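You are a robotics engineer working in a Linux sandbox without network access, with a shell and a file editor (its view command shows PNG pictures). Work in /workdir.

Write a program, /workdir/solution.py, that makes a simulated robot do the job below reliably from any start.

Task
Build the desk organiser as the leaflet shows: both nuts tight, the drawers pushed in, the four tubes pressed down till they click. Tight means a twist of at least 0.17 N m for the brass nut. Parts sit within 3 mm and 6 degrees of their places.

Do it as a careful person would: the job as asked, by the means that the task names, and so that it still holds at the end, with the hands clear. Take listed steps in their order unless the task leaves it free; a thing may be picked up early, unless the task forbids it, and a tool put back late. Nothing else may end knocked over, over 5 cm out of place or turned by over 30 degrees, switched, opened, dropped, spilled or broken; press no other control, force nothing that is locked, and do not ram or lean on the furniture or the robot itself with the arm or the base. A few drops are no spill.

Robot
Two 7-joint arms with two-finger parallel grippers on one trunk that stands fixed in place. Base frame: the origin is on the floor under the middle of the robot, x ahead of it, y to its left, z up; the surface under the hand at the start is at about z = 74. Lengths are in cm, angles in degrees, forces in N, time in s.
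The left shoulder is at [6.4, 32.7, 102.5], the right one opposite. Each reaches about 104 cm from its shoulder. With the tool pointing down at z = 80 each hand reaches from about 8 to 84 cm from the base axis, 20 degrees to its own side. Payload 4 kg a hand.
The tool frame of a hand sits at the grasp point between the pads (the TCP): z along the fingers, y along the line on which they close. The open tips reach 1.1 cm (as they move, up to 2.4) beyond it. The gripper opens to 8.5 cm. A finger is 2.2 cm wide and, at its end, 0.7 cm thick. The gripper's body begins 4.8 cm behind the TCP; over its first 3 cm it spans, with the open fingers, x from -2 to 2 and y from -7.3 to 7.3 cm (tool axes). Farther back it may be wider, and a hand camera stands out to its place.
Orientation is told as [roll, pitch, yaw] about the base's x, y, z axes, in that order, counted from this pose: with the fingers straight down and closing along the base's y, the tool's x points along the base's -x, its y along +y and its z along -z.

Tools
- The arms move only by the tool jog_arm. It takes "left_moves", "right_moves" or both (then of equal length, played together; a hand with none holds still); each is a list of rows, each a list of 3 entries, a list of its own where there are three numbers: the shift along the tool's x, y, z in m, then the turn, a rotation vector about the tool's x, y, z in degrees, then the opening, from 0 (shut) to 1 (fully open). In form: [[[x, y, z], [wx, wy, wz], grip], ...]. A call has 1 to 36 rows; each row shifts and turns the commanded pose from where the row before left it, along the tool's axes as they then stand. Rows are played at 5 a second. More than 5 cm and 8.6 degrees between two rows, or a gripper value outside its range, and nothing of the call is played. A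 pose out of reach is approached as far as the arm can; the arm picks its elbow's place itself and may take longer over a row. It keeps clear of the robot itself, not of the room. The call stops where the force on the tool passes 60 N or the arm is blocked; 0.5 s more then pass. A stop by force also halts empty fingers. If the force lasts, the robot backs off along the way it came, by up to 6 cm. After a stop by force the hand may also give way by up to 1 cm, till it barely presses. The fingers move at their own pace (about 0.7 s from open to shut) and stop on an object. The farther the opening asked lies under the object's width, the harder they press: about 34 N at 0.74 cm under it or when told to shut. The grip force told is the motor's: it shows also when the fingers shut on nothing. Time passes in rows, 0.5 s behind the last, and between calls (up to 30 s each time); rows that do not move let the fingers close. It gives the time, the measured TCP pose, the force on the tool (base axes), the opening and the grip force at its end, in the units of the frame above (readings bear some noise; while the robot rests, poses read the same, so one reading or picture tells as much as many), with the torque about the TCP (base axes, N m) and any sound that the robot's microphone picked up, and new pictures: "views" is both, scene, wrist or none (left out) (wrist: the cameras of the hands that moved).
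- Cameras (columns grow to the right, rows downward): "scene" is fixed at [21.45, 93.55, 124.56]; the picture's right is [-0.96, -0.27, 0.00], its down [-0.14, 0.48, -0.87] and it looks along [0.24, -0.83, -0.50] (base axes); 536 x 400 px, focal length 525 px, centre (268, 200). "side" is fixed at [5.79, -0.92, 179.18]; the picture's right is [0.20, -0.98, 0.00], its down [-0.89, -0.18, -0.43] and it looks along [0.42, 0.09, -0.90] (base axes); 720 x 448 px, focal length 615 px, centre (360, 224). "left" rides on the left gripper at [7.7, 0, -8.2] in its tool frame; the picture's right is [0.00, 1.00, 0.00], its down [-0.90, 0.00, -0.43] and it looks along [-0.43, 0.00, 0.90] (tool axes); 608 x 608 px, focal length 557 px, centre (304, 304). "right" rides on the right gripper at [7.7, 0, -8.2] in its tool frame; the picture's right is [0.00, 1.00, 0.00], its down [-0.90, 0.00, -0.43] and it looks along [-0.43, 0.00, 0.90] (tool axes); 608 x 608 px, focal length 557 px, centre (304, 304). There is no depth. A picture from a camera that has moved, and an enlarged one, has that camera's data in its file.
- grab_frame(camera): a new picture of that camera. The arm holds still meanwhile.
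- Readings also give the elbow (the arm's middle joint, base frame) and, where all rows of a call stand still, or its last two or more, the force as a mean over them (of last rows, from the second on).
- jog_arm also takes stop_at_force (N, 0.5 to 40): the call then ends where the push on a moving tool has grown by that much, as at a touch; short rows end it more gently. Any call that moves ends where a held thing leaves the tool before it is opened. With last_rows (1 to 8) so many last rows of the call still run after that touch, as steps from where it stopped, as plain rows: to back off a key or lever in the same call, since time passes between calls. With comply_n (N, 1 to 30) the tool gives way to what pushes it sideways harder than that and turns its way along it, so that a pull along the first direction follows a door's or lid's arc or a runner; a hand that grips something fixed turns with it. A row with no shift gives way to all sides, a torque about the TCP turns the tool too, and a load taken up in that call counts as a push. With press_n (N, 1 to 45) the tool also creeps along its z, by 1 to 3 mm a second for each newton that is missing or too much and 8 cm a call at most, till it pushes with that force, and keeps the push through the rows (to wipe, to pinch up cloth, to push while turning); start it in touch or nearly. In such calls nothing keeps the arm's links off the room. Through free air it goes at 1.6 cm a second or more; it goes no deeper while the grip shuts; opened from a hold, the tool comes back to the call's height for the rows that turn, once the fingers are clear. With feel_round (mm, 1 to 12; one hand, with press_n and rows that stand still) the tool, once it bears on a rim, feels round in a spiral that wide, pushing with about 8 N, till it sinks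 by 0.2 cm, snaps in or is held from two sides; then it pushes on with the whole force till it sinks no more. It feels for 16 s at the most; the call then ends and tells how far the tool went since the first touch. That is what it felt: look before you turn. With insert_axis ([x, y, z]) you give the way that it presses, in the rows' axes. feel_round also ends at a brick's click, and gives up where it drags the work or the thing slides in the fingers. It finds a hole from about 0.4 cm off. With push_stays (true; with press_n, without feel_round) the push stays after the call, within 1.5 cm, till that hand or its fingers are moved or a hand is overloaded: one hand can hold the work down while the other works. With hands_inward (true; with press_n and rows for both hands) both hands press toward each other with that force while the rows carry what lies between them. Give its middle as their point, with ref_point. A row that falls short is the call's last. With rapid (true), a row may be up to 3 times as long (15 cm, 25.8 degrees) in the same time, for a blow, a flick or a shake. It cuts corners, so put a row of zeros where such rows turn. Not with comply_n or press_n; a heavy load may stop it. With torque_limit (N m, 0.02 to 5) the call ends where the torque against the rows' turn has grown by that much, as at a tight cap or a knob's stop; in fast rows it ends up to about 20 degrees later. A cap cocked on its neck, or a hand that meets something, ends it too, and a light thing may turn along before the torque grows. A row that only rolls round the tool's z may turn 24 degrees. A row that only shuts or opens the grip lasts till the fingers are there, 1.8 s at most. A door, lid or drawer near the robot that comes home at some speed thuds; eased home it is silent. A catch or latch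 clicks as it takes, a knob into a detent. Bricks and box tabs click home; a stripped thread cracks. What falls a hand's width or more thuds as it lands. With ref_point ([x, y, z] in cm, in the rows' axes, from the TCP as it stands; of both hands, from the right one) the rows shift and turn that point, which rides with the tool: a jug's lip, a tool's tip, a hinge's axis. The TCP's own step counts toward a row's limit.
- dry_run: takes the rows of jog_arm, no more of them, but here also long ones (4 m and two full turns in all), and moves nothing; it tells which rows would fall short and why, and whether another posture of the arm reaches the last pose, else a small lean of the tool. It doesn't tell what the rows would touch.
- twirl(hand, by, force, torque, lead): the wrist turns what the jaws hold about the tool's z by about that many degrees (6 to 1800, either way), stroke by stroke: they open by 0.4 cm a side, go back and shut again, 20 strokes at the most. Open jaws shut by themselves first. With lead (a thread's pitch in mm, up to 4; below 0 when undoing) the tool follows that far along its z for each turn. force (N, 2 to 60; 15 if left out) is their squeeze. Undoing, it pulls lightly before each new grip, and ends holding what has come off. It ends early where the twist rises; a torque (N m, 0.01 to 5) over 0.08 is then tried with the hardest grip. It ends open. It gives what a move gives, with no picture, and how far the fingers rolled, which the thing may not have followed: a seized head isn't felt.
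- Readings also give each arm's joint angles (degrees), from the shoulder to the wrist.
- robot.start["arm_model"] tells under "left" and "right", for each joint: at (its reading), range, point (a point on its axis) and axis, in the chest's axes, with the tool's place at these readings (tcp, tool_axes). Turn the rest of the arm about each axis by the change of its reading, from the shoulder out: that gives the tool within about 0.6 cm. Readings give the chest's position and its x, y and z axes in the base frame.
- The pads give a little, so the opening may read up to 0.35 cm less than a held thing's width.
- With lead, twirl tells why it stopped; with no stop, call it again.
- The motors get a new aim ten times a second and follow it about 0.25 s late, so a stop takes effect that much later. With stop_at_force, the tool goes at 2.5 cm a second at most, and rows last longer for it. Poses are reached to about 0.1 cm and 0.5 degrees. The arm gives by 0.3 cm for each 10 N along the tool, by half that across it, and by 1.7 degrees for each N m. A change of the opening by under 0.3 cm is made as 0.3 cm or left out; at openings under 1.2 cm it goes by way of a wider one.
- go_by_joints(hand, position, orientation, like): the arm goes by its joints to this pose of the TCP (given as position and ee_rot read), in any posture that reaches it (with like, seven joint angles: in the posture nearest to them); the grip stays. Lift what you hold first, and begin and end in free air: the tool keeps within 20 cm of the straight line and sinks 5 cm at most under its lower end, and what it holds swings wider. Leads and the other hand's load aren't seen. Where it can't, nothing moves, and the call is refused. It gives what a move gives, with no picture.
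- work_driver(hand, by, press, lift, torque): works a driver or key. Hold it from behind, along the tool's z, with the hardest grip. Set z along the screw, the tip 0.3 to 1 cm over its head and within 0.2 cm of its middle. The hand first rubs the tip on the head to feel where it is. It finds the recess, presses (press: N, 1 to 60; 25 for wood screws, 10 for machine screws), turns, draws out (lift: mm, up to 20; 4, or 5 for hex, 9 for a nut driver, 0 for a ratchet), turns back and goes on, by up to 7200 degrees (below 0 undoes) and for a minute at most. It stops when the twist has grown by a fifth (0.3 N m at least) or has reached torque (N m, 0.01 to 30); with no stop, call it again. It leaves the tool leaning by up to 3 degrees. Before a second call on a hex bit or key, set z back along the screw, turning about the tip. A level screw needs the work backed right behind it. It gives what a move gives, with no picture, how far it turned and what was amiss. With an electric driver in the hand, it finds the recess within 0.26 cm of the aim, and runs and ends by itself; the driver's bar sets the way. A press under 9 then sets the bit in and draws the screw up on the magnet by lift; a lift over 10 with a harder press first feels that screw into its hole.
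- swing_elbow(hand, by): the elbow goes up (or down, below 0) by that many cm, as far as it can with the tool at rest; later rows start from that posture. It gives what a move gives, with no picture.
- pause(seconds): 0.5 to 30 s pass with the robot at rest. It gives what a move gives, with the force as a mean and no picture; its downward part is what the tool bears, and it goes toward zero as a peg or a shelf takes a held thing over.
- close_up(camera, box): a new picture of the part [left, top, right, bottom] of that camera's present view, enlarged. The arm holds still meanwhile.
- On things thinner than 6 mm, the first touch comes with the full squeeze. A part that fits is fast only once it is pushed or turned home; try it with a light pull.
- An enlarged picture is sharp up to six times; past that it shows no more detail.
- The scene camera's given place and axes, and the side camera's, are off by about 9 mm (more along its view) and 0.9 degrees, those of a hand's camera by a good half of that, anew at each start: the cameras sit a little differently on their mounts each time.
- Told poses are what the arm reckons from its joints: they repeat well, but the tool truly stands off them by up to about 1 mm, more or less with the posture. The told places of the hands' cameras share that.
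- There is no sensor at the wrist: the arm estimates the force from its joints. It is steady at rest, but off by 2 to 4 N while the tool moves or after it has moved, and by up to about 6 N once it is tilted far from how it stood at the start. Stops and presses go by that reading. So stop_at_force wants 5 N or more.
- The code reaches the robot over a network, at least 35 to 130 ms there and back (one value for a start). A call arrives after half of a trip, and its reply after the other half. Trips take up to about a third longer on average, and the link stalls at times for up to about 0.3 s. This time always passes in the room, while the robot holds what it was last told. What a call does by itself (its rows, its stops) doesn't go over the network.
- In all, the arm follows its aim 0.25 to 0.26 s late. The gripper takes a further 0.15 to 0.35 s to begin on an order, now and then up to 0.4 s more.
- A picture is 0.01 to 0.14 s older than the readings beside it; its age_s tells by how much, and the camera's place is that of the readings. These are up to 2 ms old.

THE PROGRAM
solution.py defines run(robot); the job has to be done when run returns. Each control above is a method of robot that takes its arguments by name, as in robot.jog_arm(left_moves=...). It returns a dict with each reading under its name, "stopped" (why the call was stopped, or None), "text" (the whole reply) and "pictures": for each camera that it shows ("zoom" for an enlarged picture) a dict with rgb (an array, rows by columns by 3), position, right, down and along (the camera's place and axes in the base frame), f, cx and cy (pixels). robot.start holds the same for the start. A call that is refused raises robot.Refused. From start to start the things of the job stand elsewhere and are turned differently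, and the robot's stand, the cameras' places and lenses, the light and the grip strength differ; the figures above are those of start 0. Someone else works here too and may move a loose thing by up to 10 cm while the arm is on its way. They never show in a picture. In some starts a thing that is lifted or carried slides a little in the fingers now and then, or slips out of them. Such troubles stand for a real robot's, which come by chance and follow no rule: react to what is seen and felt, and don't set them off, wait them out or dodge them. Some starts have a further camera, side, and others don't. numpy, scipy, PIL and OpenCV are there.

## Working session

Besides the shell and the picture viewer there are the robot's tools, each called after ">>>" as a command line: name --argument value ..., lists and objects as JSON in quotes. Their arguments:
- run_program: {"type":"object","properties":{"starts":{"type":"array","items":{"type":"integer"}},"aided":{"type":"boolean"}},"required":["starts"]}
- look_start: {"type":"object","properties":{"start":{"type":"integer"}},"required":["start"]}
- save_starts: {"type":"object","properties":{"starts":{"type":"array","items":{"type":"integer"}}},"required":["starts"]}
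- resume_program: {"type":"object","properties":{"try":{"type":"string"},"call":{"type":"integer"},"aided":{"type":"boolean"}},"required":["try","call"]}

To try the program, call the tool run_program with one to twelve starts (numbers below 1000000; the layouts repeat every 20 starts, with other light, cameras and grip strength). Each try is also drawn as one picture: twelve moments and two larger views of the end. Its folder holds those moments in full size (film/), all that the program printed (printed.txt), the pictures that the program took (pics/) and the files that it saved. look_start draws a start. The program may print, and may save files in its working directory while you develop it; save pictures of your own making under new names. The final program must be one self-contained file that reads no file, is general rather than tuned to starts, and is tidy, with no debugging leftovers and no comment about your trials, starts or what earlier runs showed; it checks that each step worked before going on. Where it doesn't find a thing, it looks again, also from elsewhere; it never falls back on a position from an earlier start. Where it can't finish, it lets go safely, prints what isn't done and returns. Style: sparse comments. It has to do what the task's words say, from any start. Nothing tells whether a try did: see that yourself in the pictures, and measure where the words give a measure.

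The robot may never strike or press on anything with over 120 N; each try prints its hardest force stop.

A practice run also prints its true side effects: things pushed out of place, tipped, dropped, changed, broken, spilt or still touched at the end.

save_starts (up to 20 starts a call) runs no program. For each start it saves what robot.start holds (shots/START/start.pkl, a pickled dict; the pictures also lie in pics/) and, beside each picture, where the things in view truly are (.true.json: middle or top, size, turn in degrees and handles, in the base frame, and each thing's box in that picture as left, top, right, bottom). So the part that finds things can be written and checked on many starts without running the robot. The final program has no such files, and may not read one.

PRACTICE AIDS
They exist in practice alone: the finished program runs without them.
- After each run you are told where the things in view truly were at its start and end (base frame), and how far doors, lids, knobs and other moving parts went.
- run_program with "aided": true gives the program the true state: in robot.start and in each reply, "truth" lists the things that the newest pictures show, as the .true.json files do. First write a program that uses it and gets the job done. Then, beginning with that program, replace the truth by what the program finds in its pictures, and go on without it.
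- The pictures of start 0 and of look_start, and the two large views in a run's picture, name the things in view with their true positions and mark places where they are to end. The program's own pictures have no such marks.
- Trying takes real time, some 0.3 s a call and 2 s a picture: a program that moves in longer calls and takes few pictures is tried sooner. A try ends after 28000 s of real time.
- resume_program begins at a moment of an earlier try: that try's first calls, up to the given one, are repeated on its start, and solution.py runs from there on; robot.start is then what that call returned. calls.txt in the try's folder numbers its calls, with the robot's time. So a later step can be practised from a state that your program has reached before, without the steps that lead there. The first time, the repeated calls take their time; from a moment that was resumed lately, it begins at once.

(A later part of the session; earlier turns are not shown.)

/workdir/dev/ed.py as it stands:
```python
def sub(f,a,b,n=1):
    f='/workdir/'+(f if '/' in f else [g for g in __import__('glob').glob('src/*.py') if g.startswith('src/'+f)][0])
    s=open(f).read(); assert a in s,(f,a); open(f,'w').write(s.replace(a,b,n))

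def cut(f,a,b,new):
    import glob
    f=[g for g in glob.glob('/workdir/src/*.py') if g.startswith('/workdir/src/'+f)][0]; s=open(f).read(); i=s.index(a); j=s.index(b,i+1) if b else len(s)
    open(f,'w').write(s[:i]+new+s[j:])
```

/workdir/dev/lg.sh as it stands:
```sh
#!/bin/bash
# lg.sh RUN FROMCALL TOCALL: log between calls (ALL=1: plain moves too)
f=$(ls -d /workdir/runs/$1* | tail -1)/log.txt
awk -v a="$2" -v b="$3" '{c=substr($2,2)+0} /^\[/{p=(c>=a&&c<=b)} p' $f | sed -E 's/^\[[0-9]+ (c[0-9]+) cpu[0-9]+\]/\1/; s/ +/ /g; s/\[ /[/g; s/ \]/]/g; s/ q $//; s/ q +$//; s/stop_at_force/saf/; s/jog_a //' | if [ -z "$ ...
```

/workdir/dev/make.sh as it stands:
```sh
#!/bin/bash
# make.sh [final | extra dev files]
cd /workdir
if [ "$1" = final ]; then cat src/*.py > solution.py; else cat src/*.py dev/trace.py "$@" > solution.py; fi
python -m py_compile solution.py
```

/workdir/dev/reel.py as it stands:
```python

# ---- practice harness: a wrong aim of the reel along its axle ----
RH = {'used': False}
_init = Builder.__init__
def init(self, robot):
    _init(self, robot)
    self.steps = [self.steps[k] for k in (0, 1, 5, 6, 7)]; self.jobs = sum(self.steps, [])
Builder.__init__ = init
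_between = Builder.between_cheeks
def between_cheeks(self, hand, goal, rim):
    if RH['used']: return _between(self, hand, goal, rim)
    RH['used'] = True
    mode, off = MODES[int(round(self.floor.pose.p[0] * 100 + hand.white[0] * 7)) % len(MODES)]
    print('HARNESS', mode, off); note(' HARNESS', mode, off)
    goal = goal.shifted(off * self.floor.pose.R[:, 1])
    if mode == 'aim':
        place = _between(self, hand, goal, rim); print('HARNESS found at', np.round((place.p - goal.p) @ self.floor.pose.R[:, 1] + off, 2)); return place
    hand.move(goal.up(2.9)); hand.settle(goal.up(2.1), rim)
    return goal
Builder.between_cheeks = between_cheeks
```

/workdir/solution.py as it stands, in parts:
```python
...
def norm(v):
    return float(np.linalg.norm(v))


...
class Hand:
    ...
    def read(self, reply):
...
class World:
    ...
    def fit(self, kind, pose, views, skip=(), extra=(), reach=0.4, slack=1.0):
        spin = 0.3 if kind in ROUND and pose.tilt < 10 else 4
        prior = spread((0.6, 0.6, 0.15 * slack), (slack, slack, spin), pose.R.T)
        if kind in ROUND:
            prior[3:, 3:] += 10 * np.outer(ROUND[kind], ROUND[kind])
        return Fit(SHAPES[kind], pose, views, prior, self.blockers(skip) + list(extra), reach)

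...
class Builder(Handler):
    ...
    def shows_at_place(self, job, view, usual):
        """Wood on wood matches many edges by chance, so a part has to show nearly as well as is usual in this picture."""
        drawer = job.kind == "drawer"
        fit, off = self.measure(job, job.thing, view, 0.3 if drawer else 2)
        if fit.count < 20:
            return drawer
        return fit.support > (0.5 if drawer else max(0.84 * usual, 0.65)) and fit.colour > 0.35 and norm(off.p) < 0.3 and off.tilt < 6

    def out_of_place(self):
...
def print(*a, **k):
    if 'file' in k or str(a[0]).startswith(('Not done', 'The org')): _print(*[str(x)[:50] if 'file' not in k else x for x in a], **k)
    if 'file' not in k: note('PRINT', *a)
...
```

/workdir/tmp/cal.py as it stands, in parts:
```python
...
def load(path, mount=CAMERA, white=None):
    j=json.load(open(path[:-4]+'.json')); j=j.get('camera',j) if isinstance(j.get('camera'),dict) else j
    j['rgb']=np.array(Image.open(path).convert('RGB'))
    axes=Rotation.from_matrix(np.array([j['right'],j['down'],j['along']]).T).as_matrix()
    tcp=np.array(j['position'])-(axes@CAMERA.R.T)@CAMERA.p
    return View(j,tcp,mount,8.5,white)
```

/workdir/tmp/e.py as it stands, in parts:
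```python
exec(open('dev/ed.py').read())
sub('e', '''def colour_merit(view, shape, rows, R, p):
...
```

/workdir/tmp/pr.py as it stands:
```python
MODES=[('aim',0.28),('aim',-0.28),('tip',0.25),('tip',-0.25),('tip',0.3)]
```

>>> run_program --starts '[1055,1056,1057,1058,1059,1060]' --aided true

```text
start 1055: the program crashed; ended at 0 s after 0 calls; force stops 0; side effects: none; picture: runs/059_start1055/film.png
truly, at the start (base frame, cm): organiser floor middle [61.9, 1.7, 77.6], turned -87.0 degrees; handled deck middle [45.0, 1.0, 77.9], turned -90.0 degrees; side wall middle [63.4, 38.2, 77.4], turned -95.0 degrees; side wall middle [63.0, 33.7, 77.4], turned -95.0 degrees; side wall middle [62.7, 29.2, 77.4], turned -95.0 degrees; little drawer middle [44.2, -24.1, 77.2], turned -44.0 degrees; little drawer middle [49.2, -39.3, 77.2], turned -76.0 degrees; forked cheek middle [51.9, 39.1, 77.1], turned -95.0 degrees; forked cheek middle [51.6, 34.7, 77.1], turned -95.0 degrees; tape reel middle [49.8, 25.8, 76.9], turned -95.0 degrees; note divider middle [62.1, 22.7, 78.6], turned -95.0 degrees; brass nut middle [46.6, 36.5, 76.0], turned 171.0 degrees; brass nut middle [43.9, 32.8, 76.0], turned 85.0 degrees; pencil tube middle [65.6, -29.0, 79.4], turned 100.0 degrees; pencil tube middle [63.8, -17.9, 79.4], turned 100.0 degrees; pencil tube middle [58.7, -41.4, 75.5], turned -81.0 degrees
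truly, at the end (base frame, cm): organiser floor middle [61.9, 1.7, 77.6], turned -87.0 degrees; handled deck middle [45.0, 1.0, 77.9], turned -90.0 degrees; side wall middle [63.4, 38.2, 77.4], turned -95.0 degrees; side wall middle [63.0, 33.7, 77.4], turned -95.0 degrees; side wall middle [62.7, 29.2, 77.4], turned -95.0 degrees; little drawer middle [44.2, -24.1, 77.2], turned -44.0 degrees; little drawer middle [49.2, -39.3, 77.2], turned -76.0 degrees; forked cheek middle [51.9, 39.1, 77.1], turned -95.0 degrees; forked cheek middle [51.6, 34.7, 77.1], turned -95.0 degrees; tape reel middle [49.8, 25.8, 76.9], turned -95.0 degrees; note divider middle [62.1, 22.7, 78.6], turned -95.0 degrees; brass nut middle [46.6, 36.5, 76.0], turned 171.0 degrees; brass nut middle [43.9, 32.8, 76.0], turned 85.0 degrees; pencil tube middle [65.6, -29.0, 79.4], turned 100.0 degrees; pencil tube middle [63.8, -17.9, 79.4], turned 100.0 degrees; pencil tube middle [58.7, -41.4, 75.5], turned -81.0 degrees
RecursionError: maximum recursion depth exceeded
Traceback (most recent call last):
  File "solution.py", line 2773, in run
    note('END'); pickle.dump(dict(views=VIEWS, fits=FITS, mounts={h.side: (h.mount.p, h.mount.R, h.white) for h in B[0].hands}), open('trace.pkl', 'wb'))
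                                                                                                                   ~^^^
IndexError: list index out of range

start 1056: the program crashed; ended at 0 s after 0 calls; force stops 0; side effects: none; picture: runs/059_start1056/film.png
truly, at the start (base frame, cm): organiser floor middle [57.0, -4.1, 77.6], turned -84.0 degrees; handled deck middle [41.1, -3.7, 77.9], turned -92.0 degrees; side wall middle [55.9, 32.9, 77.4], turned -88.0 degrees; side wall middle [56.1, 28.4, 77.4], turned -88.0 degrees; side wall middle [56.2, 23.9, 77.4], turned -88.0 degrees; little drawer middle [40.8, -28.6, 77.2], turned -169.0 degrees; little drawer middle [50.7, -40.5, 77.2], turned 178.0 degrees; forked cheek middle [44.4, 32.5, 77.1], turned -88.0 degrees; forked cheek middle [44.6, 28.0, 77.1], turned -88.0 degrees; tape reel middle [43.9, 19.0, 76.9], turned -88.0 degrees; note divider middle [56.4, 17.4, 78.6], turned -88.0 degrees; brass nut middle [39.1, 30.7, 76.0], turned -58.0 degrees; brass nut middle [37.1, 25.3, 76.0], turned 92.0 degrees; pencil tube middle [61.5, -35.5, 79.4], turned 94.0 degrees; pencil tube middle [60.6, -24.3, 79.4], turned 94.0 degrees; pencil tube middle [61.0, -29.9, 77.9], turned 94.0 degrees
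truly, at the end (base frame, cm): organiser floor middle [57.0, -4.1, 77.6], turned -84.0 degrees; handled deck middle [41.1, -3.7, 77.9], turned -92.0 degrees; side wall middle [55.9, 32.9, 77.4], turned -88.0 degrees; side wall middle [56.1, 28.4, 77.4], turned -88.0 degrees; side wall middle [56.2, 23.9, 77.4], turned -88.0 degrees; little drawer middle [40.8, -28.6, 77.2], turned -169.0 degrees; little drawer middle [50.7, -40.5, 77.2], turned 178.0 degrees; forked cheek middle [44.4, 32.5, 77.1], turned -88.0 degrees; forked cheek middle [44.6, 28.0, 77.1], turned -88.0 degrees; tape reel middle [43.9, 19.0, 76.9], turned -88.0 degrees; note divider middle [56.4, 17.4, 78.6], turned -88.0 degrees; brass nut middle [39.1, 30.7, 76.0], turned -58.0 degrees; brass nut middle [37.1, 25.3, 76.0], turned 92.0 degrees; pencil tube middle [61.5, -35.5, 79.4], turned 94.0 degrees; pencil tube middle [60.6, -24.3, 79.4], turned 94.0 degrees; pencil tube middle [61.0, -29.9, 77.9], turned 94.0 degrees
RecursionError: maximum recursion depth exceeded
Traceback (most recent call last):
  File "solution.py", line 2773, in run
    note('END'); pickle.dump(dict(views=VIEWS, fits=FITS, mounts={h.side: (h.mount.p, h.mount.R, h.white) for h in B[0].hands}), open('trace.pkl', 'wb'))
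                                                                                                                   ~^^^
IndexError: list index out of range

start 1057: the program crashed; ended at 0 s after 0 calls; force stops 0; side effects: none; picture: runs/059_start1057/film.png
truly, at the start (base frame, cm): organiser floor middle [50.7, -4.0, 77.6], turned -90.0 degrees; handled deck middle [35.0, -4.0, 77.9], turned -90.0 degrees; side wall middle [53.6, 32.0, 77.4], turned -95.0 degrees; side wall middle [53.2, 27.5, 77.4], turned -95.0 degrees; side wall middle [52.9, 23.1, 77.4], turned -95.0 degrees; little drawer middle [39.3, -26.4, 77.2], turned -90.0 degrees; little drawer middle [35.1, -39.2, 77.2], turned 131.0 degrees; forked cheek middle [42.1, 32.9, 77.1], turned -95.0 degrees; forked cheek middle [41.8, 28.5, 77.1], turned -95.0 degrees; tape reel middle [40.0, 19.6, 76.9], turned -95.0 degrees; note divider middle [52.3, 16.6, 78.6], turned -95.0 degrees; brass nut middle [43.5, 39.2, 74.7], turned 177.0 degrees; brass nut middle [34.3, 30.7, 76.0], turned 58.0 degrees; pencil tube middle [54.0, -35.3, 79.4], turned 90.0 degrees; pencil tube middle [54.0, -24.1, 79.4], turned 90.0 degrees; pencil tube middle [56.0, -47.7, 75.5], turned -155.0 degrees
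truly, at the end (base frame, cm): organiser floor middle [50.7, -4.0, 77.6], turned -90.0 degrees; handled deck middle [35.0, -4.0, 77.9], turned -90.0 degrees; side wall middle [53.6, 32.0, 77.4], turned -95.0 degrees; side wall middle [53.2, 27.5, 77.4], turned -95.0 degrees; side wall middle [52.9, 23.1, 77.4], turned -95.0 degrees; little drawer middle [39.3, -26.4, 77.2], turned -90.0 degrees; little drawer middle [35.1, -39.2, 77.2], turned 131.0 degrees; forked cheek middle [42.1, 32.9, 77.1], turned -95.0 degrees; forked cheek middle [41.8, 28.5, 77.1], turned -95.0 degrees; tape reel middle [40.0, 19.6, 76.9], turned -95.0 degrees; note divider middle [52.3, 16.6, 78.6], turned -95.0 degrees; brass nut middle [43.5, 39.2, 74.7], turned 177.0 degrees; brass nut middle [34.3, 30.7, 76.0], turned 58.0 degrees; pencil tube middle [54.0, -35.3, 79.4], turned 90.0 degrees; pencil tube middle [54.0, -24.1, 79.4], turned 90.0 degrees; pencil tube middle [56.0, -47.7, 75.5], turned -155.0 degrees
RecursionError: maximum recursion depth exceeded
Traceback (most recent call last):
  File "solution.py", line 2773, in run
    note('END'); pickle.dump(dict(views=VIEWS, fits=FITS, mounts={h.side: (h.mount.p, h.mount.R, h.white) for h in B[0].hands}), open('trace.pkl', 'wb'))
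                                                                                                                   ~^^^
IndexError: list index out of range

start 1058: the program crashed; ended at 0 s after 0 calls; force stops 0; side effects: none; picture: runs/059_start1058/film.png
truly, at the start (base frame, cm): organiser floor middle [65.7, -4.0, 77.6], turned -90.0 degrees; handled deck middle [50.0, -4.0, 77.9], turned -90.0 degrees; side wall middle [66.7, 31.7, 77.4], turned -93.0 degrees; side wall middle [66.5, 27.2, 77.4], turned -93.0 degrees; side wall middle [66.3, 22.7, 77.4], turned -93.0 degrees; little drawer middle [52.1, -27.7, 77.2], turned 174.0 degrees; little drawer middle [55.0, -39.3, 77.2], turned -89.0 degrees; forked cheek middle [55.2, 32.3, 77.1], turned -93.0 degrees; forked cheek middle [55.0, 27.8, 77.1], turned -93.0 degrees; tape reel middle [53.5, 18.9, 76.9], turned -93.0 degrees; note divider middle [65.9, 16.2, 78.6], turned -93.0 degrees; brass nut middle [48.6, 34.0, 76.0], turned -69.0 degrees; brass nut middle [47.4, 25.7, 76.0], turned 87.0 degrees; pencil tube middle [69.6, -35.7, 79.4], turned 91.0 degrees; pencil tube middle [69.4, -24.5, 79.4], turned 91.0 degrees; pencil tube middle [61.9, -49.2, 75.5], turned -5.0 degrees
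truly, at the end (base frame, cm): organiser floor middle [65.7, -4.0, 77.6], turned -90.0 degrees; handled deck middle [50.0, -4.0, 77.9], turned -90.0 degrees; side wall middle [66.7, 31.7, 77.4], turned -93.0 degrees; side wall middle [66.5, 27.2, 77.4], turned -93.0 degrees; side wall middle [66.3, 22.7, 77.4], turned -93.0 degrees; little drawer middle [52.1, -27.7, 77.2], turned 174.0 degrees; little drawer middle [55.0, -39.3, 77.2], turned -89.0 degrees; forked cheek middle [55.2, 32.3, 77.1], turned -93.0 degrees; forked cheek middle [55.0, 27.8, 77.1], turned -93.0 degrees; tape reel middle [53.5, 18.9, 76.9], turned -93.0 degrees; note divider middle [65.9, 16.2, 78.6], turned -93.0 degrees; brass nut middle [48.6, 34.0, 76.0], turned -69.0 degrees; brass nut middle [47.4, 25.7, 76.0], turned 87.0 degrees; pencil tube middle [69.6, -35.7, 79.4], turned 91.0 degrees; pencil tube middle [69.4, -24.5, 79.4], turned 91.0 degrees; pencil tube middle [61.9, -49.2, 75.5], turned -5.0 degrees
RecursionError: maximum recursion depth exceeded
Traceback (most recent call last):
  File "solution.py", line 2773, in run
    note('END'); pickle.dump(dict(views=VIEWS, fits=FITS, mounts={h.side: (h.mount.p, h.mount.R, h.white) for h in B[0].hands}), open('trace.pkl', 'wb'))
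                                                                                                                   ~^^^
IndexError: list index out of range

start 1059: the program crashed; ended at 0 s after 0 calls; force stops 0; side effects: none; picture: runs/059_start1059/film.png
truly, at the start (base frame, cm): organiser floor middle [64.9, 11.7, 77.6], turned -94.0 degrees; handled deck middle [50.0, 11.0, 77.9], turned -90.0 degrees; side wall middle [67.7, 47.6, 77.4], turned -93.0 degrees; side wall middle [67.5, 43.1, 77.4], turned -93.0 degrees; side wall middle [67.2, 38.6, 77.4], turned -93.0 degrees; little drawer middle [54.5, -11.5, 77.2], turned -89.0 degrees; little drawer middle [49.2, -27.2, 77.2], turned -87.0 degrees; forked cheek middle [56.3, 48.3, 77.1], turned -93.0 degrees; forked cheek middle [56.0, 43.8, 77.1], turned -93.0 degrees; tape reel middle [54.4, 34.9, 76.9], turned -93.0 degrees; note divider middle [66.8, 32.1, 78.6], turned -93.0 degrees; brass nut middle [53.7, 40.4, 76.0], turned -83.0 degrees; brass nut middle [48.3, 41.8, 76.0], turned 87.0 degrees; pencil tube middle [69.4, -20.0, 79.4], turned 91.0 degrees; pencil tube middle [69.2, -8.8, 79.4], turned 91.0 degrees; pencil tube middle [59.5, -33.4, 75.5], turned 147.0 degrees
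truly, at the end (base frame, cm): organiser floor middle [64.9, 11.7, 77.6], turned -94.0 degrees; handled deck middle [50.0, 11.0, 77.9], turned -90.0 degrees; side wall middle [67.7, 47.6, 77.4], turned -93.0 degrees; side wall middle [67.5, 43.1, 77.4], turned -93.0 degrees; side wall middle [67.2, 38.6, 77.4], turned -93.0 degrees; little drawer middle [54.5, -11.5, 77.2], turned -89.0 degrees; little drawer middle [49.2, -27.2, 77.2], turned -87.0 degrees; forked cheek middle [56.3, 48.3, 77.1], turned -93.0 degrees; forked cheek middle [56.0, 43.8, 77.1], turned -93.0 degrees; tape reel middle [54.4, 34.9, 76.9], turned -93.0 degrees; note divider middle [66.8, 32.1, 78.6], turned -93.0 degrees; brass nut middle [53.7, 40.4, 76.0], turned -83.0 degrees; brass nut middle [48.3, 41.8, 76.0], turned 87.0 degrees; pencil tube middle [69.4, -20.0, 79.4], turned 91.0 degrees; pencil tube middle [69.2, -8.8, 79.4], turned 91.0 degrees; pencil tube middle [59.5, -33.4, 75.5], turned 147.0 degrees
RecursionError: maximum recursion depth exceeded
Traceback (most recent call last):
  File "solution.py", line 2773, in run
    note('END'); pickle.dump(dict(views=VIEWS, fits=FITS, mounts={h.side: (h.mount.p, h.mount.R, h.white) for h in B[0].hands}), open('trace.pkl', 'wb'))
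                                                                                                                   ~^^^
IndexError: list index out of range

start 1060: the program crashed; ended at 0 s after 0 calls; force stops 0; side effects: none; picture: runs/059_start1060/film.png
truly, at the start (base frame, cm): organiser floor middle [55.6, 11.0, 77.6], turned -90.0 degrees; handled deck middle [40.0, 11.0, 77.9], turned -90.0 degrees; side wall middle [58.4, 46.8, 77.4], turned -95.0 degrees; side wall middle [57.9, 42.3, 77.4], turned -95.0 degrees; side wall middle [57.5, 37.8, 77.4], turned -95.0 degrees; little drawer middle [43.4, -11.0, 77.2], turned -88.0 degrees; little drawer middle [37.8, -25.2, 77.2], turned -9.0 degrees; forked cheek middle [46.9, 47.8, 77.1], turned -95.0 degrees; forked cheek middle [46.5, 43.4, 77.1], turned -95.0 degrees; tape reel middle [44.7, 34.5, 76.9], turned -95.0 degrees; note divider middle [56.9, 31.3, 78.6], turned -95.0 degrees; brass nut middle [40.9, 50.7, 76.0], turned -67.0 degrees; brass nut middle [39.2, 38.5, 76.0], turned -10.0 degrees; pencil tube middle [58.5, -19.3, 79.4], turned 92.0 degrees; pencil tube middle [58.0, -8.1, 79.4], turned 92.0 degrees; pencil tube middle [53.6, -33.9, 75.5], turned 149.0 degrees
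truly, at the end (base frame, cm): organiser floor middle [55.6, 11.0, 77.6], turned -90.0 degrees; handled deck middle [40.0, 11.0, 77.9], turned -90.0 degrees; side wall middle [58.4, 46.8, 77.4], turned -95.0 degrees; side wall middle [57.9, 42.3, 77.4], turned -95.0 degrees; side wall middle [57.5, 37.8, 77.4], turned -95.0 degrees; little drawer middle [43.4, -11.0, 77.2], turned -88.0 degrees; little drawer middle [37.8, -25.2, 77.2], turned -9.0 degrees; forked cheek middle [46.9, 47.8, 77.1], turned -95.0 degrees; forked cheek middle [46.5, 43.4, 77.1], turned -95.0 degrees; tape reel middle [44.7, 34.5, 76.9], turned -95.0 degrees; note divider middle [56.9, 31.3, 78.6], turned -95.0 degrees; brass nut middle [40.9, 50.7, 76.0], turned -67.0 degrees; brass nut middle [39.2, 38.5, 76.0], turned -10.0 degrees; pencil tube middle [58.5, -19.3, 79.4], turned 92.0 degrees; pencil tube middle [58.0, -8.1, 79.4], turned 92.0 degrees; pencil tube middle [53.6, -33.9, 75.5], turned 149.0 degrees
RecursionError: maximum recursion depth exceeded
Traceback (most recent call last):
  File "solution.py", line 2773, in run
    note('END'); pickle.dump(dict(views=VIEWS, fits=FITS, mounts={h.side: (h.mount.p, h.mount.R, h.white) for h in B[0].hands}), open('trace.pkl', 'wb'))
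                                                                                                                   ~^^^
IndexError: list index out of range
```

```bash
cd /workdir; sed -i 's/_init(self/_rh_init(self/; s/^_init =/_rh_init =/; s/_between/_rh_between/g; s/def init(/def rh_init(/; s/__init__ = init/__init__ = rh_init/' dev/reel.py
python3 - <<'E'
exec(open('dev/ed.py').read())
sub('j','''        return fit.support > (0.5 if drawer else max(0.84 * usual, 0.65)) and fit.colour > 0.35 and norm(off.p) < 0.3 and off.tilt < 6
''','''        least = 0.5 if drawer else max(0.84 * usual, 0.7)
        return fit.support > least and fit.colour > 0.35 and norm(off.p) < 0.3 and off.tilt < 6
''')
E
cat dev/reel.py; dev/make.sh tmp/pr.py dev/reel.py; mkdir -p /tmp/t && cd /tmp/t && python3 - <<'E'
import runpy,pickle
g=runpy.run_path('/workdir/solution.py')
class R:
    class Refused(Exception): pass
    start=pickle.load(open('/workdir/shots/3/start.pkl','rb'))
B=g['Builder'](R()); print([j.name for j in B.jobs])
E
```

```text
# ---- practice harness: a wrong aim of the reel along its axle ----
RH = {'used': False}
_rh_init = Builder.__init__
def rh_init(self, robot):
    _rh_init(self, robot)
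    self.steps = [self.steps[k] for k in (0, 1, 5, 6, 7)]; self.jobs = sum(self.steps, [])
Builder.__init__ = rh_init
_rh_between = Builder.between_cheeks
def between_cheeks(self, hand, goal, rim):
    if RH['used']: return _rh_between(self, hand, goal, rim)
    RH['used'] = True
    mode, off = MODES[int(round(self.floor.pose.p[0] * 100 + hand.white[0] * 7)) % len(MODES)]
    print('HARNESS', mode, off); note(' HARNESS', mode, off)
    goal = goal.shifted(off * self.floor.pose.R[:, 1])
    if mode == 'aim':
        place = _rh_between(self, hand, goal, rim); print('HARNESS found at', np.round((place.p - goal.p) @ self.floor.pose.R[:, 1] + off, 2)); return place
    hand.move(goal.up(2.9)); hand.settle(goal.up(2.1), rim)
    return goal
Builder.between_cheeks = between_cheeks
['right wall', 'middle wall', 'left wall', 'deck', 'inner cheek', 'outer cheek', 'divider', 'reel']
```

>>> run_program --starts '[1055,1056,1057,1058,1059,1060]' --aided true

```text
start 1055: the program ran to its end; ended at 399 s after 245 calls; force stops 0; side effects: none; picture: runs/060_start1055/film.png
truly, at the start (base frame, cm): organiser floor middle [61.9, 1.7, 77.6], turned -87.0 degrees; handled deck middle [45.0, 1.0, 77.9], turned -90.0 degrees; side wall middle [63.4, 38.2, 77.4], turned -95.0 degrees; side wall middle [63.0, 33.7, 77.4], turned -95.0 degrees; side wall middle [62.7, 29.2, 77.4], turned -95.0 degrees; little drawer middle [44.2, -24.1, 77.2], turned -44.0 degrees; little drawer middle [49.2, -39.3, 77.2], turned -76.0 degrees; forked cheek middle [51.9, 39.1, 77.1], turned -95.0 degrees; forked cheek middle [51.6, 34.7, 77.1], turned -95.0 degrees; tape reel middle [49.8, 25.8, 76.9], turned -95.0 degrees; note divider middle [62.1, 22.7,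 78.6], turned -95.0 degrees; brass nut middle [46.6, 36.5, 76.0], turned 171.0 degrees; brass nut middle [43.9, 32.8, 76.0], turned 85.0 degrees; pencil tube middle [65.6, -29.0, 79.4], turned 100.0 degrees; pencil tube middle [63.8, -17.9, 79.4], turned 100.0 degrees; pencil tube middle [58.7, -41.4, 75.5], turned -81.0 degrees
truly, at the end (base frame, cm): organiser floor middle [61.9, 1.7, 77.6], turned -87.0 degrees; handled deck middle [62.8, 1.8, 83.4], turned -87.0 degrees; side wall middle [62.3, 11.8, 77.4], turned -87.0 degrees; side wall middle [62.7, 1.8, 77.4], turned -87.0 degrees; side wall middle [63.2, -8.2, 77.4], turned -87.0 degrees; little drawer middle [44.2, -24.1, 77.2], turned -44.0 degrees; little drawer middle [49.2, -39.3, 77.2], turned -76.0 degrees; forked cheek middle [63.1, -4.0, 82.2], turned -87.0 degrees; forked cheek middle [62.9, 0.0, 82.5], turned -87.0 degrees; tape reel middle [62.9, -2.1, 83.1], turned -86.0 degrees; note divider middle [63.1, -6.4, 83.7], turned -87.0 degrees; brass nut middle [46.6, 36.5, 76.0], turned 171.0 degrees; brass nut middle [43.9, 32.8, 76.0], turned 85.0 degrees; pencil tube middle [65.6, -29.0, 79.4], turned 100.0 degrees; pencil tube middle [63.8, -17.9, 79.4], turned 100.0 degrees; pencil tube middle [58.7, -41.4, 75.5], turned -81.0 degrees
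TypeError: unsupported operand type(s) for *: 'float' and 'NoneType'

start 1056: the program ran to its end; ended at 397 s after 240 calls; force stops 0; side effects: none; picture: runs/060_start1056/film.png
truly, at the start (base frame, cm): organiser floor middle [57.0, -4.1, 77.6], turned -84.0 degrees; handled deck middle [41.1, -3.7, 77.9], turned -92.0 degrees; side wall middle [55.9, 32.9, 77.4], turned -88.0 degrees; side wall middle [56.1, 28.4, 77.4], turned -88.0 degrees; side wall middle [56.2, 23.9, 77.4], turned -88.0 degrees; little drawer middle [40.8, -28.6, 77.2], turned -169.0 degrees; little drawer middle [50.7, -40.5, 77.2], turned 178.0 degrees; forked cheek middle [44.4, 32.5, 77.1], turned -88.0 degrees; forked cheek middle [44.6, 28.0, 77.1], turned -88.0 degrees; tape reel middle [43.9, 19.0, 76.9], turned -88.0 degrees; note divider middle [56.4, 17.4, 78.6], turned -88.0 degrees; brass nut middle [39.1, 30.7, 76.0], turned -58.0 degrees; brass nut middle [37.1, 25.3, 76.0], turned 92.0 degrees; pencil tube middle [61.5, -35.5, 79.4], turned 94.0 degrees; pencil tube middle [60.6, -24.3, 79.4], turned 94.0 degrees; pencil tube middle [61.0, -29.9, 77.9], turned 94.0 degrees
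truly, at the end (base frame, cm): organiser floor middle [57.0, -4.1, 77.6], turned -84.0 degrees; handled deck middle [57.8, -4.0, 83.4], turned -85.0 degrees; side wall middle [56.9, 5.9, 77.4], turned -85.0 degrees; side wall middle [57.9, -4.0, 77.4], turned -85.0 degrees; side wall middle [58.8, -14.0, 77.4], turned -85.0 degrees; little drawer middle [40.8, -28.6, 77.2], turned -169.0 degrees; little drawer middle [50.7, -40.5, 77.2], turned 178.0 degrees; forked cheek middle [58.4, -9.6, 82.2], turned -85.0 degrees; forked cheek middle [58.1, -6.8, 82.2], turned -85.0 degrees; tape reel middle [58.3, -8.2, 83.5], turned -85.0 degrees; note divider middle [58.6, -12.2, 83.7], turned -85.0 degrees; brass nut middle [39.1, 30.7, 76.0], turned -58.0 degrees; brass nut middle [37.1, 25.3, 76.0], turned 92.0 degrees; pencil tube middle [61.5, -35.5, 79.4], turned 94.0 degrees; pencil tube middle [60.6, -24.3, 79.4], turned 94.0 degrees; pencil tube middle [61.0, -29.9, 77.9], turned 94.0 degrees
TypeError: unsupported operand type(s) for *: 'float' and 'NoneType'

start 1057: the program ran to its end; ended at 365 s after 231 calls; force stops 0; side effects: none; picture: runs/060_start1057/film.png
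truly, at the start (base frame, cm): organiser floor middle [50.7, -4.0, 77.6], turned -90.0 degrees; handled deck middle [35.0, -4.0, 77.9], turned -90.0 degrees; side wall middle [53.6, 32.0, 77.4], turned -95.0 degrees; side wall middle [53.2, 27.5, 77.4], turned -95.0 degrees; side wall middle [52.9, 23.1, 77.4], turned -95.0 degrees; little drawer middle [39.3, -26.4, 77.2], turned -90.0 degrees; little drawer middle [35.1, -39.2, 77.2], turned 131.0 degrees; forked cheek middle [42.1, 32.9, 77.1], turned -95.0 degrees; forked cheek middle [41.8, 28.5, 77.1], turned -95.0 degrees; tape reel middle [40.0, 19.6, 76.9], turned -95.0 degrees; note divider middle [52.3, 16.6, 78.6], turned -95.0 degrees; brass nut middle [43.5, 39.2, 74.7], turned 177.0 degrees; brass nut middle [34.3, 30.7, 76.0], turned 58.0 degrees; pencil tube middle [54.0, -35.3, 79.4], turned 90.0 degrees; pencil tube middle [54.0, -24.1, 79.4], turned 90.0 degrees; pencil tube middle [56.0, -47.7, 75.5], turned -155.0 degrees
truly, at the end (base frame, cm): organiser floor middle [50.7, -3.9, 77.6], turned -90.0 degrees; handled deck middle [51.6, -3.9, 83.4], turned -90.0 degrees; side wall middle [51.5, 6.1, 77.4], turned -90.0 degrees; side wall middle [51.6, -3.9, 77.4], turned -90.0 degrees; side wall middle [51.6, -13.9, 77.4], turned -90.0 degrees; little drawer middle [39.3, -26.4, 77.2], turned -90.0 degrees; little drawer middle [35.1, -39.2, 77.2], turned 131.0 degrees; forked cheek middle [51.6, -9.5, 82.2], turned -90.0 degrees; forked cheek middle [51.6, -6.7, 82.2], turned -90.0 degrees; tape reel middle [51.6, -8.2, 83.5], turned -90.0 degrees; note divider middle [51.6, -12.1, 83.7], turned -90.0 degrees; brass nut middle [43.5, 39.2, 74.7], turned 177.0 degrees; brass nut middle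 [34.3, 30.7, 76.0], turned 58.0 degrees; pencil tube middle [54.0, -35.3, 79.4], turned 90.0 degrees; pencil tube middle [54.0, -24.1, 79.4], turned 90.0 degrees; pencil tube middle [56.0, -47.7, 75.5], turned -155.0 degrees
TypeError: unsupported operand type(s) for *: 'float' and 'NoneType'

start 1058: the program ran to its end; ended at 454 s after 262 calls; force stops 0; side effects: none; picture: runs/060_start1058/film.png
truly, at the start (base frame, cm): organiser floor middle [65.7, -4.0, 77.6], turned -90.0 degrees; handled deck middle [50.0, -4.0, 77.9], turned -90.0 degrees; side wall middle [66.7, 31.7, 77.4], turned -93.0 degrees; side wall middle [66.5, 27.2, 77.4], turned -93.0 degrees; side wall middle [66.3, 22.7, 77.4], turned -93.0 degrees; little drawer middle [52.1, -27.7, 77.2], turned 174.0 degrees; little drawer middle [55.0, -39.3, 77.2], turned -89.0 degrees; forked cheek middle [55.2, 32.3, 77.1], turned -93.0 degrees; forked cheek middle [55.0, 27.8, 77.1], turned -93.0 degrees; tape reel middle [53.5, 18.9, 76.9], turned -93.0 degrees; note divider middle [65.9, 16.2, 78.6], turned -93.0 degrees; brass nut middle [48.6, 34.0, 76.0], turned -69.0 degrees; brass nut middle [47.4, 25.7, 76.0], turned 87.0 degrees; pencil tube middle [69.6, -35.7, 79.4], turned 91.0 degrees; pencil tube middle [69.4, -24.5, 79.4], turned 91.0 degrees; pencil tube middle [61.9, -49.2, 75.5], turned -5.0 degrees
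truly, at the end (base frame, cm): organiser floor middle [65.7, -4.1, 77.6], turned -90.0 degrees; handled deck middle [66.6, -4.1, 83.4], turned -90.0 degrees; side wall middle [66.6, 5.9, 77.4], turned -90.0 degrees; side wall middle [66.6, -4.1, 77.4], turned -90.0 degrees; side wall middle [66.5, -14.1, 77.4], turned -90.0 degrees; little drawer middle [52.1, -27.7, 77.2], turned 174.0 degrees; little drawer middle [55.0, -39.3, 77.2], turned -89.0 degrees; forked cheek middle [66.5, -9.7, 82.2], turned -90.0 degrees; forked cheek middle [66.5, -6.9, 82.2], turned -90.0 degrees; tape reel middle [66.5, -8.4, 83.5], turned -90.0 degrees; note divider middle [66.5, -12.3, 83.7], turned -90.0 degrees; brass nut middle [48.6, 34.0, 76.0], turned -69.0 degrees; brass nut middle [47.4, 25.7, 76.0], turned 87.0 degrees; pencil tube middle [69.6, -35.7, 79.4], turned 91.0 degrees; pencil tube middle [69.4, -24.5, 79.4], turned 91.0 degrees; pencil tube middle [61.9, -49.2, 75.5], turned -5.0 degrees
TypeError: unsupported operand type(s) for *: 'float' and 'NoneType'

start 1059: the program ran to its end; ended at 506 s after 279 calls; force stops 0; side effects: none; picture: runs/060_start1059/film.png
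truly, at the start (base frame, cm): organiser floor middle [64.9, 11.7, 77.6], turned -94.0 degrees; handled deck middle [50.0, 11.0, 77.9], turned -90.0 degrees; side wall middle [67.7, 47.6, 77.4], turned -93.0 degrees; side wall middle [67.5, 43.1, 77.4], turned -93.0 degrees; side wall middle [67.2, 38.6, 77.4], turned -93.0 degrees; little drawer middle [54.5, -11.5, 77.2], turned -89.0 degrees; little drawer middle [49.2, -27.2, 77.2], turned -87.0 degrees; forked cheek middle [56.3, 48.3, 77.1], turned -93.0 degrees; forked cheek middle [56.0, 43.8, 77.1], turned -93.0 degrees; tape reel middle [54.4, 34.9, 76.9], turned -93.0 degrees; note divider middle [66.8, 32.1, 78.6], turned -93.0 degrees; brass nut middle [53.7, 40.4, 76.0], turned -83.0 degrees; brass nut middle [48.3, 41.8, 76.0], turned 87.0 degrees; pencil tube middle [69.4, -20.0, 79.4], turned 91.0 degrees; pencil tube middle [69.2, -8.8, 79.4], turned 91.0 degrees; pencil tube middle [59.5, -33.4, 75.5], turned 147.0 degrees
truly, at the end (base frame, cm): organiser floor middle [64.9, 11.7, 77.6], turned -94.0 degrees; handled deck middle [65.8, 11.7, 83.9], turned -94.0 degrees; side wall middle [66.5, 21.5, 77.4], turned -94.0 degrees; side wall middle [65.8, 11.6, 77.4], turned -94.0 degrees; side wall middle [65.0, 1.6, 77.4], turned -94.0 degrees; little drawer middle [54.5, -11.5, 77.2], turned -89.0 degrees; little drawer middle [49.2, -27.2, 77.2], turned -87.0 degrees; forked cheek middle [56.3, 48.3, 77.1], turned -93.0 degrees; forked cheek middle [56.0, 43.8, 77.1], turned -93.0 degrees; tape reel middle [54.4, 34.9, 76.9], turned -93.0 degrees; note divider middle [66.8, 32.1, 78.6], turned -93.0 degrees; brass nut middle [53.7, 40.4, 76.0], turned -83.0 degrees; brass nut middle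 [48.3, 41.8, 76.0], turned 87.0 degrees; pencil tube middle [69.4, -20.0, 79.4], turned 91.0 degrees; pencil tube middle [69.2, -8.8, 79.4], turned 91.0 degrees; pencil tube middle [59.5, -33.4, 75.5], turned 147.0 degrees
Not done: deck, inner cheek, outer cheek, divider,

start 1060: the program ran to its end; ended at 416 s after 245 calls; force stops 0; side effects: none; picture: runs/060_start1060/film.png
truly, at the start (base frame, cm): organiser floor middle [55.6, 11.0, 77.6], turned -90.0 degrees; handled deck middle [40.0, 11.0, 77.9], turned -90.0 degrees; side wall middle [58.4, 46.8, 77.4], turned -95.0 degrees; side wall middle [57.9, 42.3, 77.4], turned -95.0 degrees; side wall middle [57.5, 37.8, 77.4], turned -95.0 degrees; little drawer middle [43.4, -11.0, 77.2], turned -88.0 degrees; little drawer middle [37.8, -25.2, 77.2], turned -9.0 degrees; forked cheek middle [46.9, 47.8, 77.1], turned -95.0 degrees; forked cheek middle [46.5, 43.4, 77.1], turned -95.0 degrees; tape reel middle [44.7, 34.5, 76.9], turned -95.0 degrees; note divider middle [56.9, 31.3, 78.6], turned -95.0 degrees; brass nut middle [40.9, 50.7, 76.0], turned -67.0 degrees; brass nut middle [39.2, 38.5, 76.0], turned -10.0 degrees; pencil tube middle [58.5, -19.3, 79.4], turned 92.0 degrees; pencil tube middle [58.0, -8.1, 79.4], turned 92.0 degrees; pencil tube middle [53.6, -33.9, 75.5], turned 149.0 degrees
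truly, at the end (base frame, cm): organiser floor middle [55.6, 11.0, 77.6], turned -90.0 degrees; handled deck middle [56.5, 11.0, 83.4], turned -90.0 degrees; side wall middle [56.5, 21.1, 77.4], turned -90.0 degrees; side wall middle [56.5, 11.0, 77.4], turned -90.0 degrees; side wall middle [56.5, 1.0, 77.4], turned -90.0 degrees; little drawer middle [43.4, -11.0, 77.2], turned -88.0 degrees; little drawer middle [37.8, -25.2, 77.2], turned -9.0 degrees; forked cheek middle [56.5, 5.4, 82.2], turned -90.0 degrees; forked cheek middle [56.5, 8.2, 82.2], turned -90.0 degrees; tape reel middle [56.5, 6.9, 83.5], turned -90.0 degrees; note divider middle [56.5, 2.8, 83.7], turned -90.0 degrees; brass nut middle [40.9, 50.7, 76.0], turned -67.0 degrees; brass nut middle [39.2, 38.5, 76.0], turned -10.0 degrees; pencil tube middle [58.5, -19.3, 79.4], turned 92.0 degrees; pencil tube middle [58.0, -8.1, 79.4], turned 92.0 degrees; pencil tube middle [53.6, -33.9, 75.5], turned 149.0 degrees
TypeError: unsupported operand type(s) for *: 'float' and 'NoneType'
```

```bash
cd /workdir; grep -n "fix_base" -A8 dev/trace.py | head -30; for r in runs/060_*; do echo $r; grep -v "^ \|Traceback" $r/printed.txt | cut -c1-150 | uniq -c | head -24; done; W=170 dev/lg.sh 060_start1059 70 140 | head -90
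```

```text
79:_fix = Builder.fix_base
80:def fix_base(s, view):
81-    c = _b4(s)
82-    try: _fix(s, view)
83-    except Lost:
84-        INFIND[0] -= 1; keep(BASES[0], 'base', c); raise
85-    _a4(s, None, c)
86:Builder.fix_base = fix_base
87-RECENT = []
88-wrapm(Fit, '__init__', lambda s, r, c, *a, **k: (RECENT.append(s), RECENT.__delitem__(slice(0, -8))))
89-def _held(s, r, c, hand, view, *a, **k):
90-    f = min(RECENT, key=lambda f: norm((hand.pose @ hand.held).offset(f.pose)))
91-    keep(f, 'SLID' if r else 'held', hand.pose @ c); note('     in tool', Pose(hand.held @ hand.grasp.point).p, turn_of(hand.held.R @ hand.grasp.tool.R), [round(g.support, 2) for g in RECENT[-5:]])
92-wrapm(Builder, 'feel_hold', _held, lambda s, hand, *a, **k: hand.held)
93-wrapm(World, 'fit_organiser', lambda s, r, c, pose, *a, **k: BASES.append(r) if INFIND[0] else r.support > 0.7 and keep(r, 'base', pose))
94-wrapm(Builder, 'measure', lambda s, r, c, job, *a: note('     off', job.name, r[1].p, turn_of(r[1].R)))
runs/060_start1055
      1 TypeError: unsupported operand type(s) for *: 'float' and 'NoneType'
runs/060_start1056
      1 TypeError: unsupported operand type(s) for *: 'float' and 'NoneType'
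runs/060_start1057
      1 TypeError: unsupported operand type(s) for *: 'float' and 'NoneType'
runs/060_start1058
      1 TypeError: unsupported operand type(s) for *: 'float' and 'NoneType'
runs/060_start1059
      1 Not done: deck, inner cheek, outer cheek, divider,
runs/060_start1060
      1 TypeError: unsupported operand type(s) for *: 'float' and 'NoneType'
c70 FIT 17 refit wall [13] [67.12 38.54 75.2] y176.5 t0.0 q0.80 s0.97 c0.75 n272 d[0.02 0.03 0.07 -0.05 0.1 0.03]
c72 FIT 18 refit wall [13, 14] [67.12 38.54 75.2] y176.5 t0.0 q0.80 s0.93 c0.78 n539 d[-0. 0. -0. -0.01 -0.01 0.04]
c74 ! l 6 {'saf': 8} [66.72 38.5 79.17] [-0.1 -14.9 -3.6] F [-0.3 1.2 1.3] w 2.37 0.1
c76 PLACE left tool [64.65 1.61 79.19] yaw -4 tilt 15 pt [0. 0. 2.4] w 0.6 cost 0.50
c79 FIT 19 held wall [15] [65.24 3.5 78.37] y176.1 t0.5 q0.82 s0.88 c0.85 n173 d[-0.03 0.02 -0.04 0.11 0.19 0.1]
c79 in tool [0.02 -0.01 1.63] [0.09 -0.24 -0.12] [0.87, 0.88, 0.85, 0.83, 0.82]
c79 FIT 20 base organiser [15] [65.65 11.58 73.82] y-4.1 t0.1 q0.94 s0.96 c0.97 n138 d[-0.12 0.02 -0.13 0.07 0.01 -0.12]
c79 goal [64.53 1.64 79.09]
c82 ! l 8 {'saf': 14} [64.52 1.64 79.15] [0.2 -14.9 -4.2] F [-1.5 2.5 6.3] w 0.6 22.7
c85 FIT 21 base organiser [16] [65.62 11.59 73.87] y-4.1 t0.0 q0.87 s0.88 c0.97 n461 d[-0.03 0. 0.05 -0.07 0. 0.01]
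c85 FIT 22 fit wall [16] [64.92 1.61 75.17] y-4.1 t0.2 q0.93 s0.95 c0.94 n272 d[0.02 -0.01 -0. -0.1 -0.18 0.02]
c85 off right wall [0.02 -0.01 -0.] [-0.1 -0.18 0.02]
c85 === JOB middle wall
c85 PICK wall left tool [67.43 43.07 79.11] yaw -3 tilt 0 pt [0. 0. 2.4] w 0.6 cost 0.00
c88 FIT 23 refit wall [17] [67.43 43.03 75.2] y-3.5 t0.0 q0.94 s0.96 c0.93 n229 d[-0. -0.04 0.07 0.01 0.03 -0.06]
c90 FIT 24 refit wall [17, 18] [67.4 43.03 75.19] y-3.6 t0.0 q0.94 s0.95 c0.89 n403 d[-0.02 0. -0. 0. 0. -0.02]
c92 ! l 6 {'saf': 8} [67.37 43.05 79.15] [0.1 0. -3.6] F [0.7 0.3 -0.3] w 2.4 0.2
c94 PLACE left tool [65.62 11.59 79.16] yaw -4 tilt 0 pt [0. 0. 2.4] w 0.6 cost 0.00
c97 FIT 25 held wall [19] [65.72 13.56 78.34] y-4.1 t0.3 q0.81 s0.93 c0.80 n133 d[0.01 0. -0.02 0.03 -0.06 0.03]
c97 in tool [-0.05 -0. 1.57] [0.01 0.06 0.05] [0.92, 0.93, 0.86, 0.8, 0.72]
c97 FIT 26 base organiser [19] [65.65 11.58 73.82] y-4.1 t0.0 q0.96 s0.98 c0.96 n187 d[0.03 -0.01 -0.05 0.01 0.01 -0.02]
c97 goal [65.6 11.58 79.1]
c102 ! l 8 {'saf': 14} [65.6 11.51 79.11] [0.1 0. -4.2] F [-1.1 0.3 5.1] w 0.6 22.7
c105 FIT 27 base organiser [20] [65.67 11.5 73.84] y-4.1 t0.0 q0.93 s0.94 c0.94 n493 d[0.03 -0.08 0.02 0.01 -0.02 0.06]
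c105 FIT 28 fit wall [20] [65.63 11.5 75.16] y-4.1 t0.1 q0.96 s0.98 c0.94 n233 d[-0.04 0. 0.01 0.04 0.04 -0.05]
c105 off middle wall [-0.04 0. 0.01] [0.04 0.04 -0.05]
c105 === JOB left wall
c105 PICK wall left tool [67.3 47.58 79.07] yaw -4 tilt 15 pt [0. 0. 2.4] w 0.6 cost 0.27
c107 go_by l 0 [43.1 25.83 107.96] [0.1 -15. -3.5] F [0.8 0.6 -1.7] w 2.4 0.0 q [-38 56 -125 102 62 108 105] 
c110 FIT 29 refit wall [21] [67.73 47.5 75.2] y176.4 t0.0 q0.76 s0.96 c0.72 n272 d[-0.02 0.06 0.06 0.03 0. -0.04]
c112 FIT 30 refit wall [21, 22] [67.72 47.49 75.2] y176.3 t0.0 q0.84 s0.92 c0.83 n482 d[0. 0.01 -0. 0.02 0.01 -0.11]
c114 ! l 6 {'saf': 8} [67.31 47.47 79.11] [-0.4 -15. -3.4] F [0.8 -0.3 0.1] w 2.4 0.0
c116 PLACE left tool [65.97 21.5 79.08] yaw -4 tilt 15 pt [0. 0. 2.4] w 0.6 cost 0.50
c119 FIT 31 held wall [23] [66.2 19.4 78.39] y175.7 t0.1 q0.85 s0.93 c0.84 n167 d[0.05 0.01 0.01 0. -0.12 -0.18]
c119 in tool [-0.01 -0.01 1.56] [-0.03 0. 0.16] [0.93, 0.93, 0.74, 0.82, 0.82]
c119 FIT 32 base organiser [23] [65.61 11.48 73.9] y-4.2 t0.0 q0.83 s0.85 c0.96 n160 d[-0.06 -0.02 0.06 -0.03 0. -0.08]
c119 goal [65.92 21.49 79.1]
c122 ! l 8 {'saf': 14} [65.91 21.5 79.11] [0. -14.9 -3.9] F [0.5 0.8 4.4] w 0.6 22.2
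c125 FIT 33 base organiser [24] [65.65 11.49 73.89] y-4.0 t0.0 q0.83 s0.84 c0.98 n471 d[0.04 0.01 -0.02 -0.02 0.01 0.18]
c125 FIT 34 fit wall [24] [66.29 21.47 75.23] y-3.9 t0.4 q0.93 s0.94 c0.95 n272 d[-0.06 -0. 0.04 -0.11 0.34 0.07]
c125 off left wall [-0.06 -0. 0.04] [-0.11 0.34 0.07]
c125 === JOB deck
c125 PICK deck left tool [50.02 10.95 81.24] yaw -0 tilt 0 pt [0. 0. 5.6] w 0.6 cost 0.00
c129 FIT 35 refit deck [25] [49.93 10.95 73.91] y-0.1 t0.0 q0.98 s0.98 c0.98 n504 d[-0.09 0. -0.05 0.02 -0. -0.06]
c131 FIT 36 refit deck [25, 26] [49.92 10.94 73.91] y-0.1 t0.0 q0.97 s0.97 c0.98 n907 d[-0.01 -0.01 0.01 0.02 -0.02 -0.01]
c133 ! l 6 {'saf': 8} [49.94 10.89 81.19] [0. 0.1 0.1] F [0. -0.6 -0.4] w 3.0 0.0
c135 PLACE left tool [65.66 11.5 86.67] yaw -4 tilt 0 pt [0. 0. 5.6] w 0.6 cost 0.00
c138 FIT 37 SLID deck [27] [69.62 11.22 84.09] y-4.1 t0.1 q0.98 s0.99 c0.97 n346 d[-0.02 0. -1.35 0.03 0.06 0.03]
c138 in tool [0.03 -0. 3.01] [-0.05 0.02 -0.03] [0.99, 0.49, 0.54, 0.46, 0.45]
c138 FIT 38 base organiser [27] [65.67 11.55 73.89] y-4.1 t0.0 q0.80 s0.81 c0.97 n182 d[0.01 0.06 0.01 0.03 -0.02 -0.13]
c138 goal [65.69 11.55 88.01]
```

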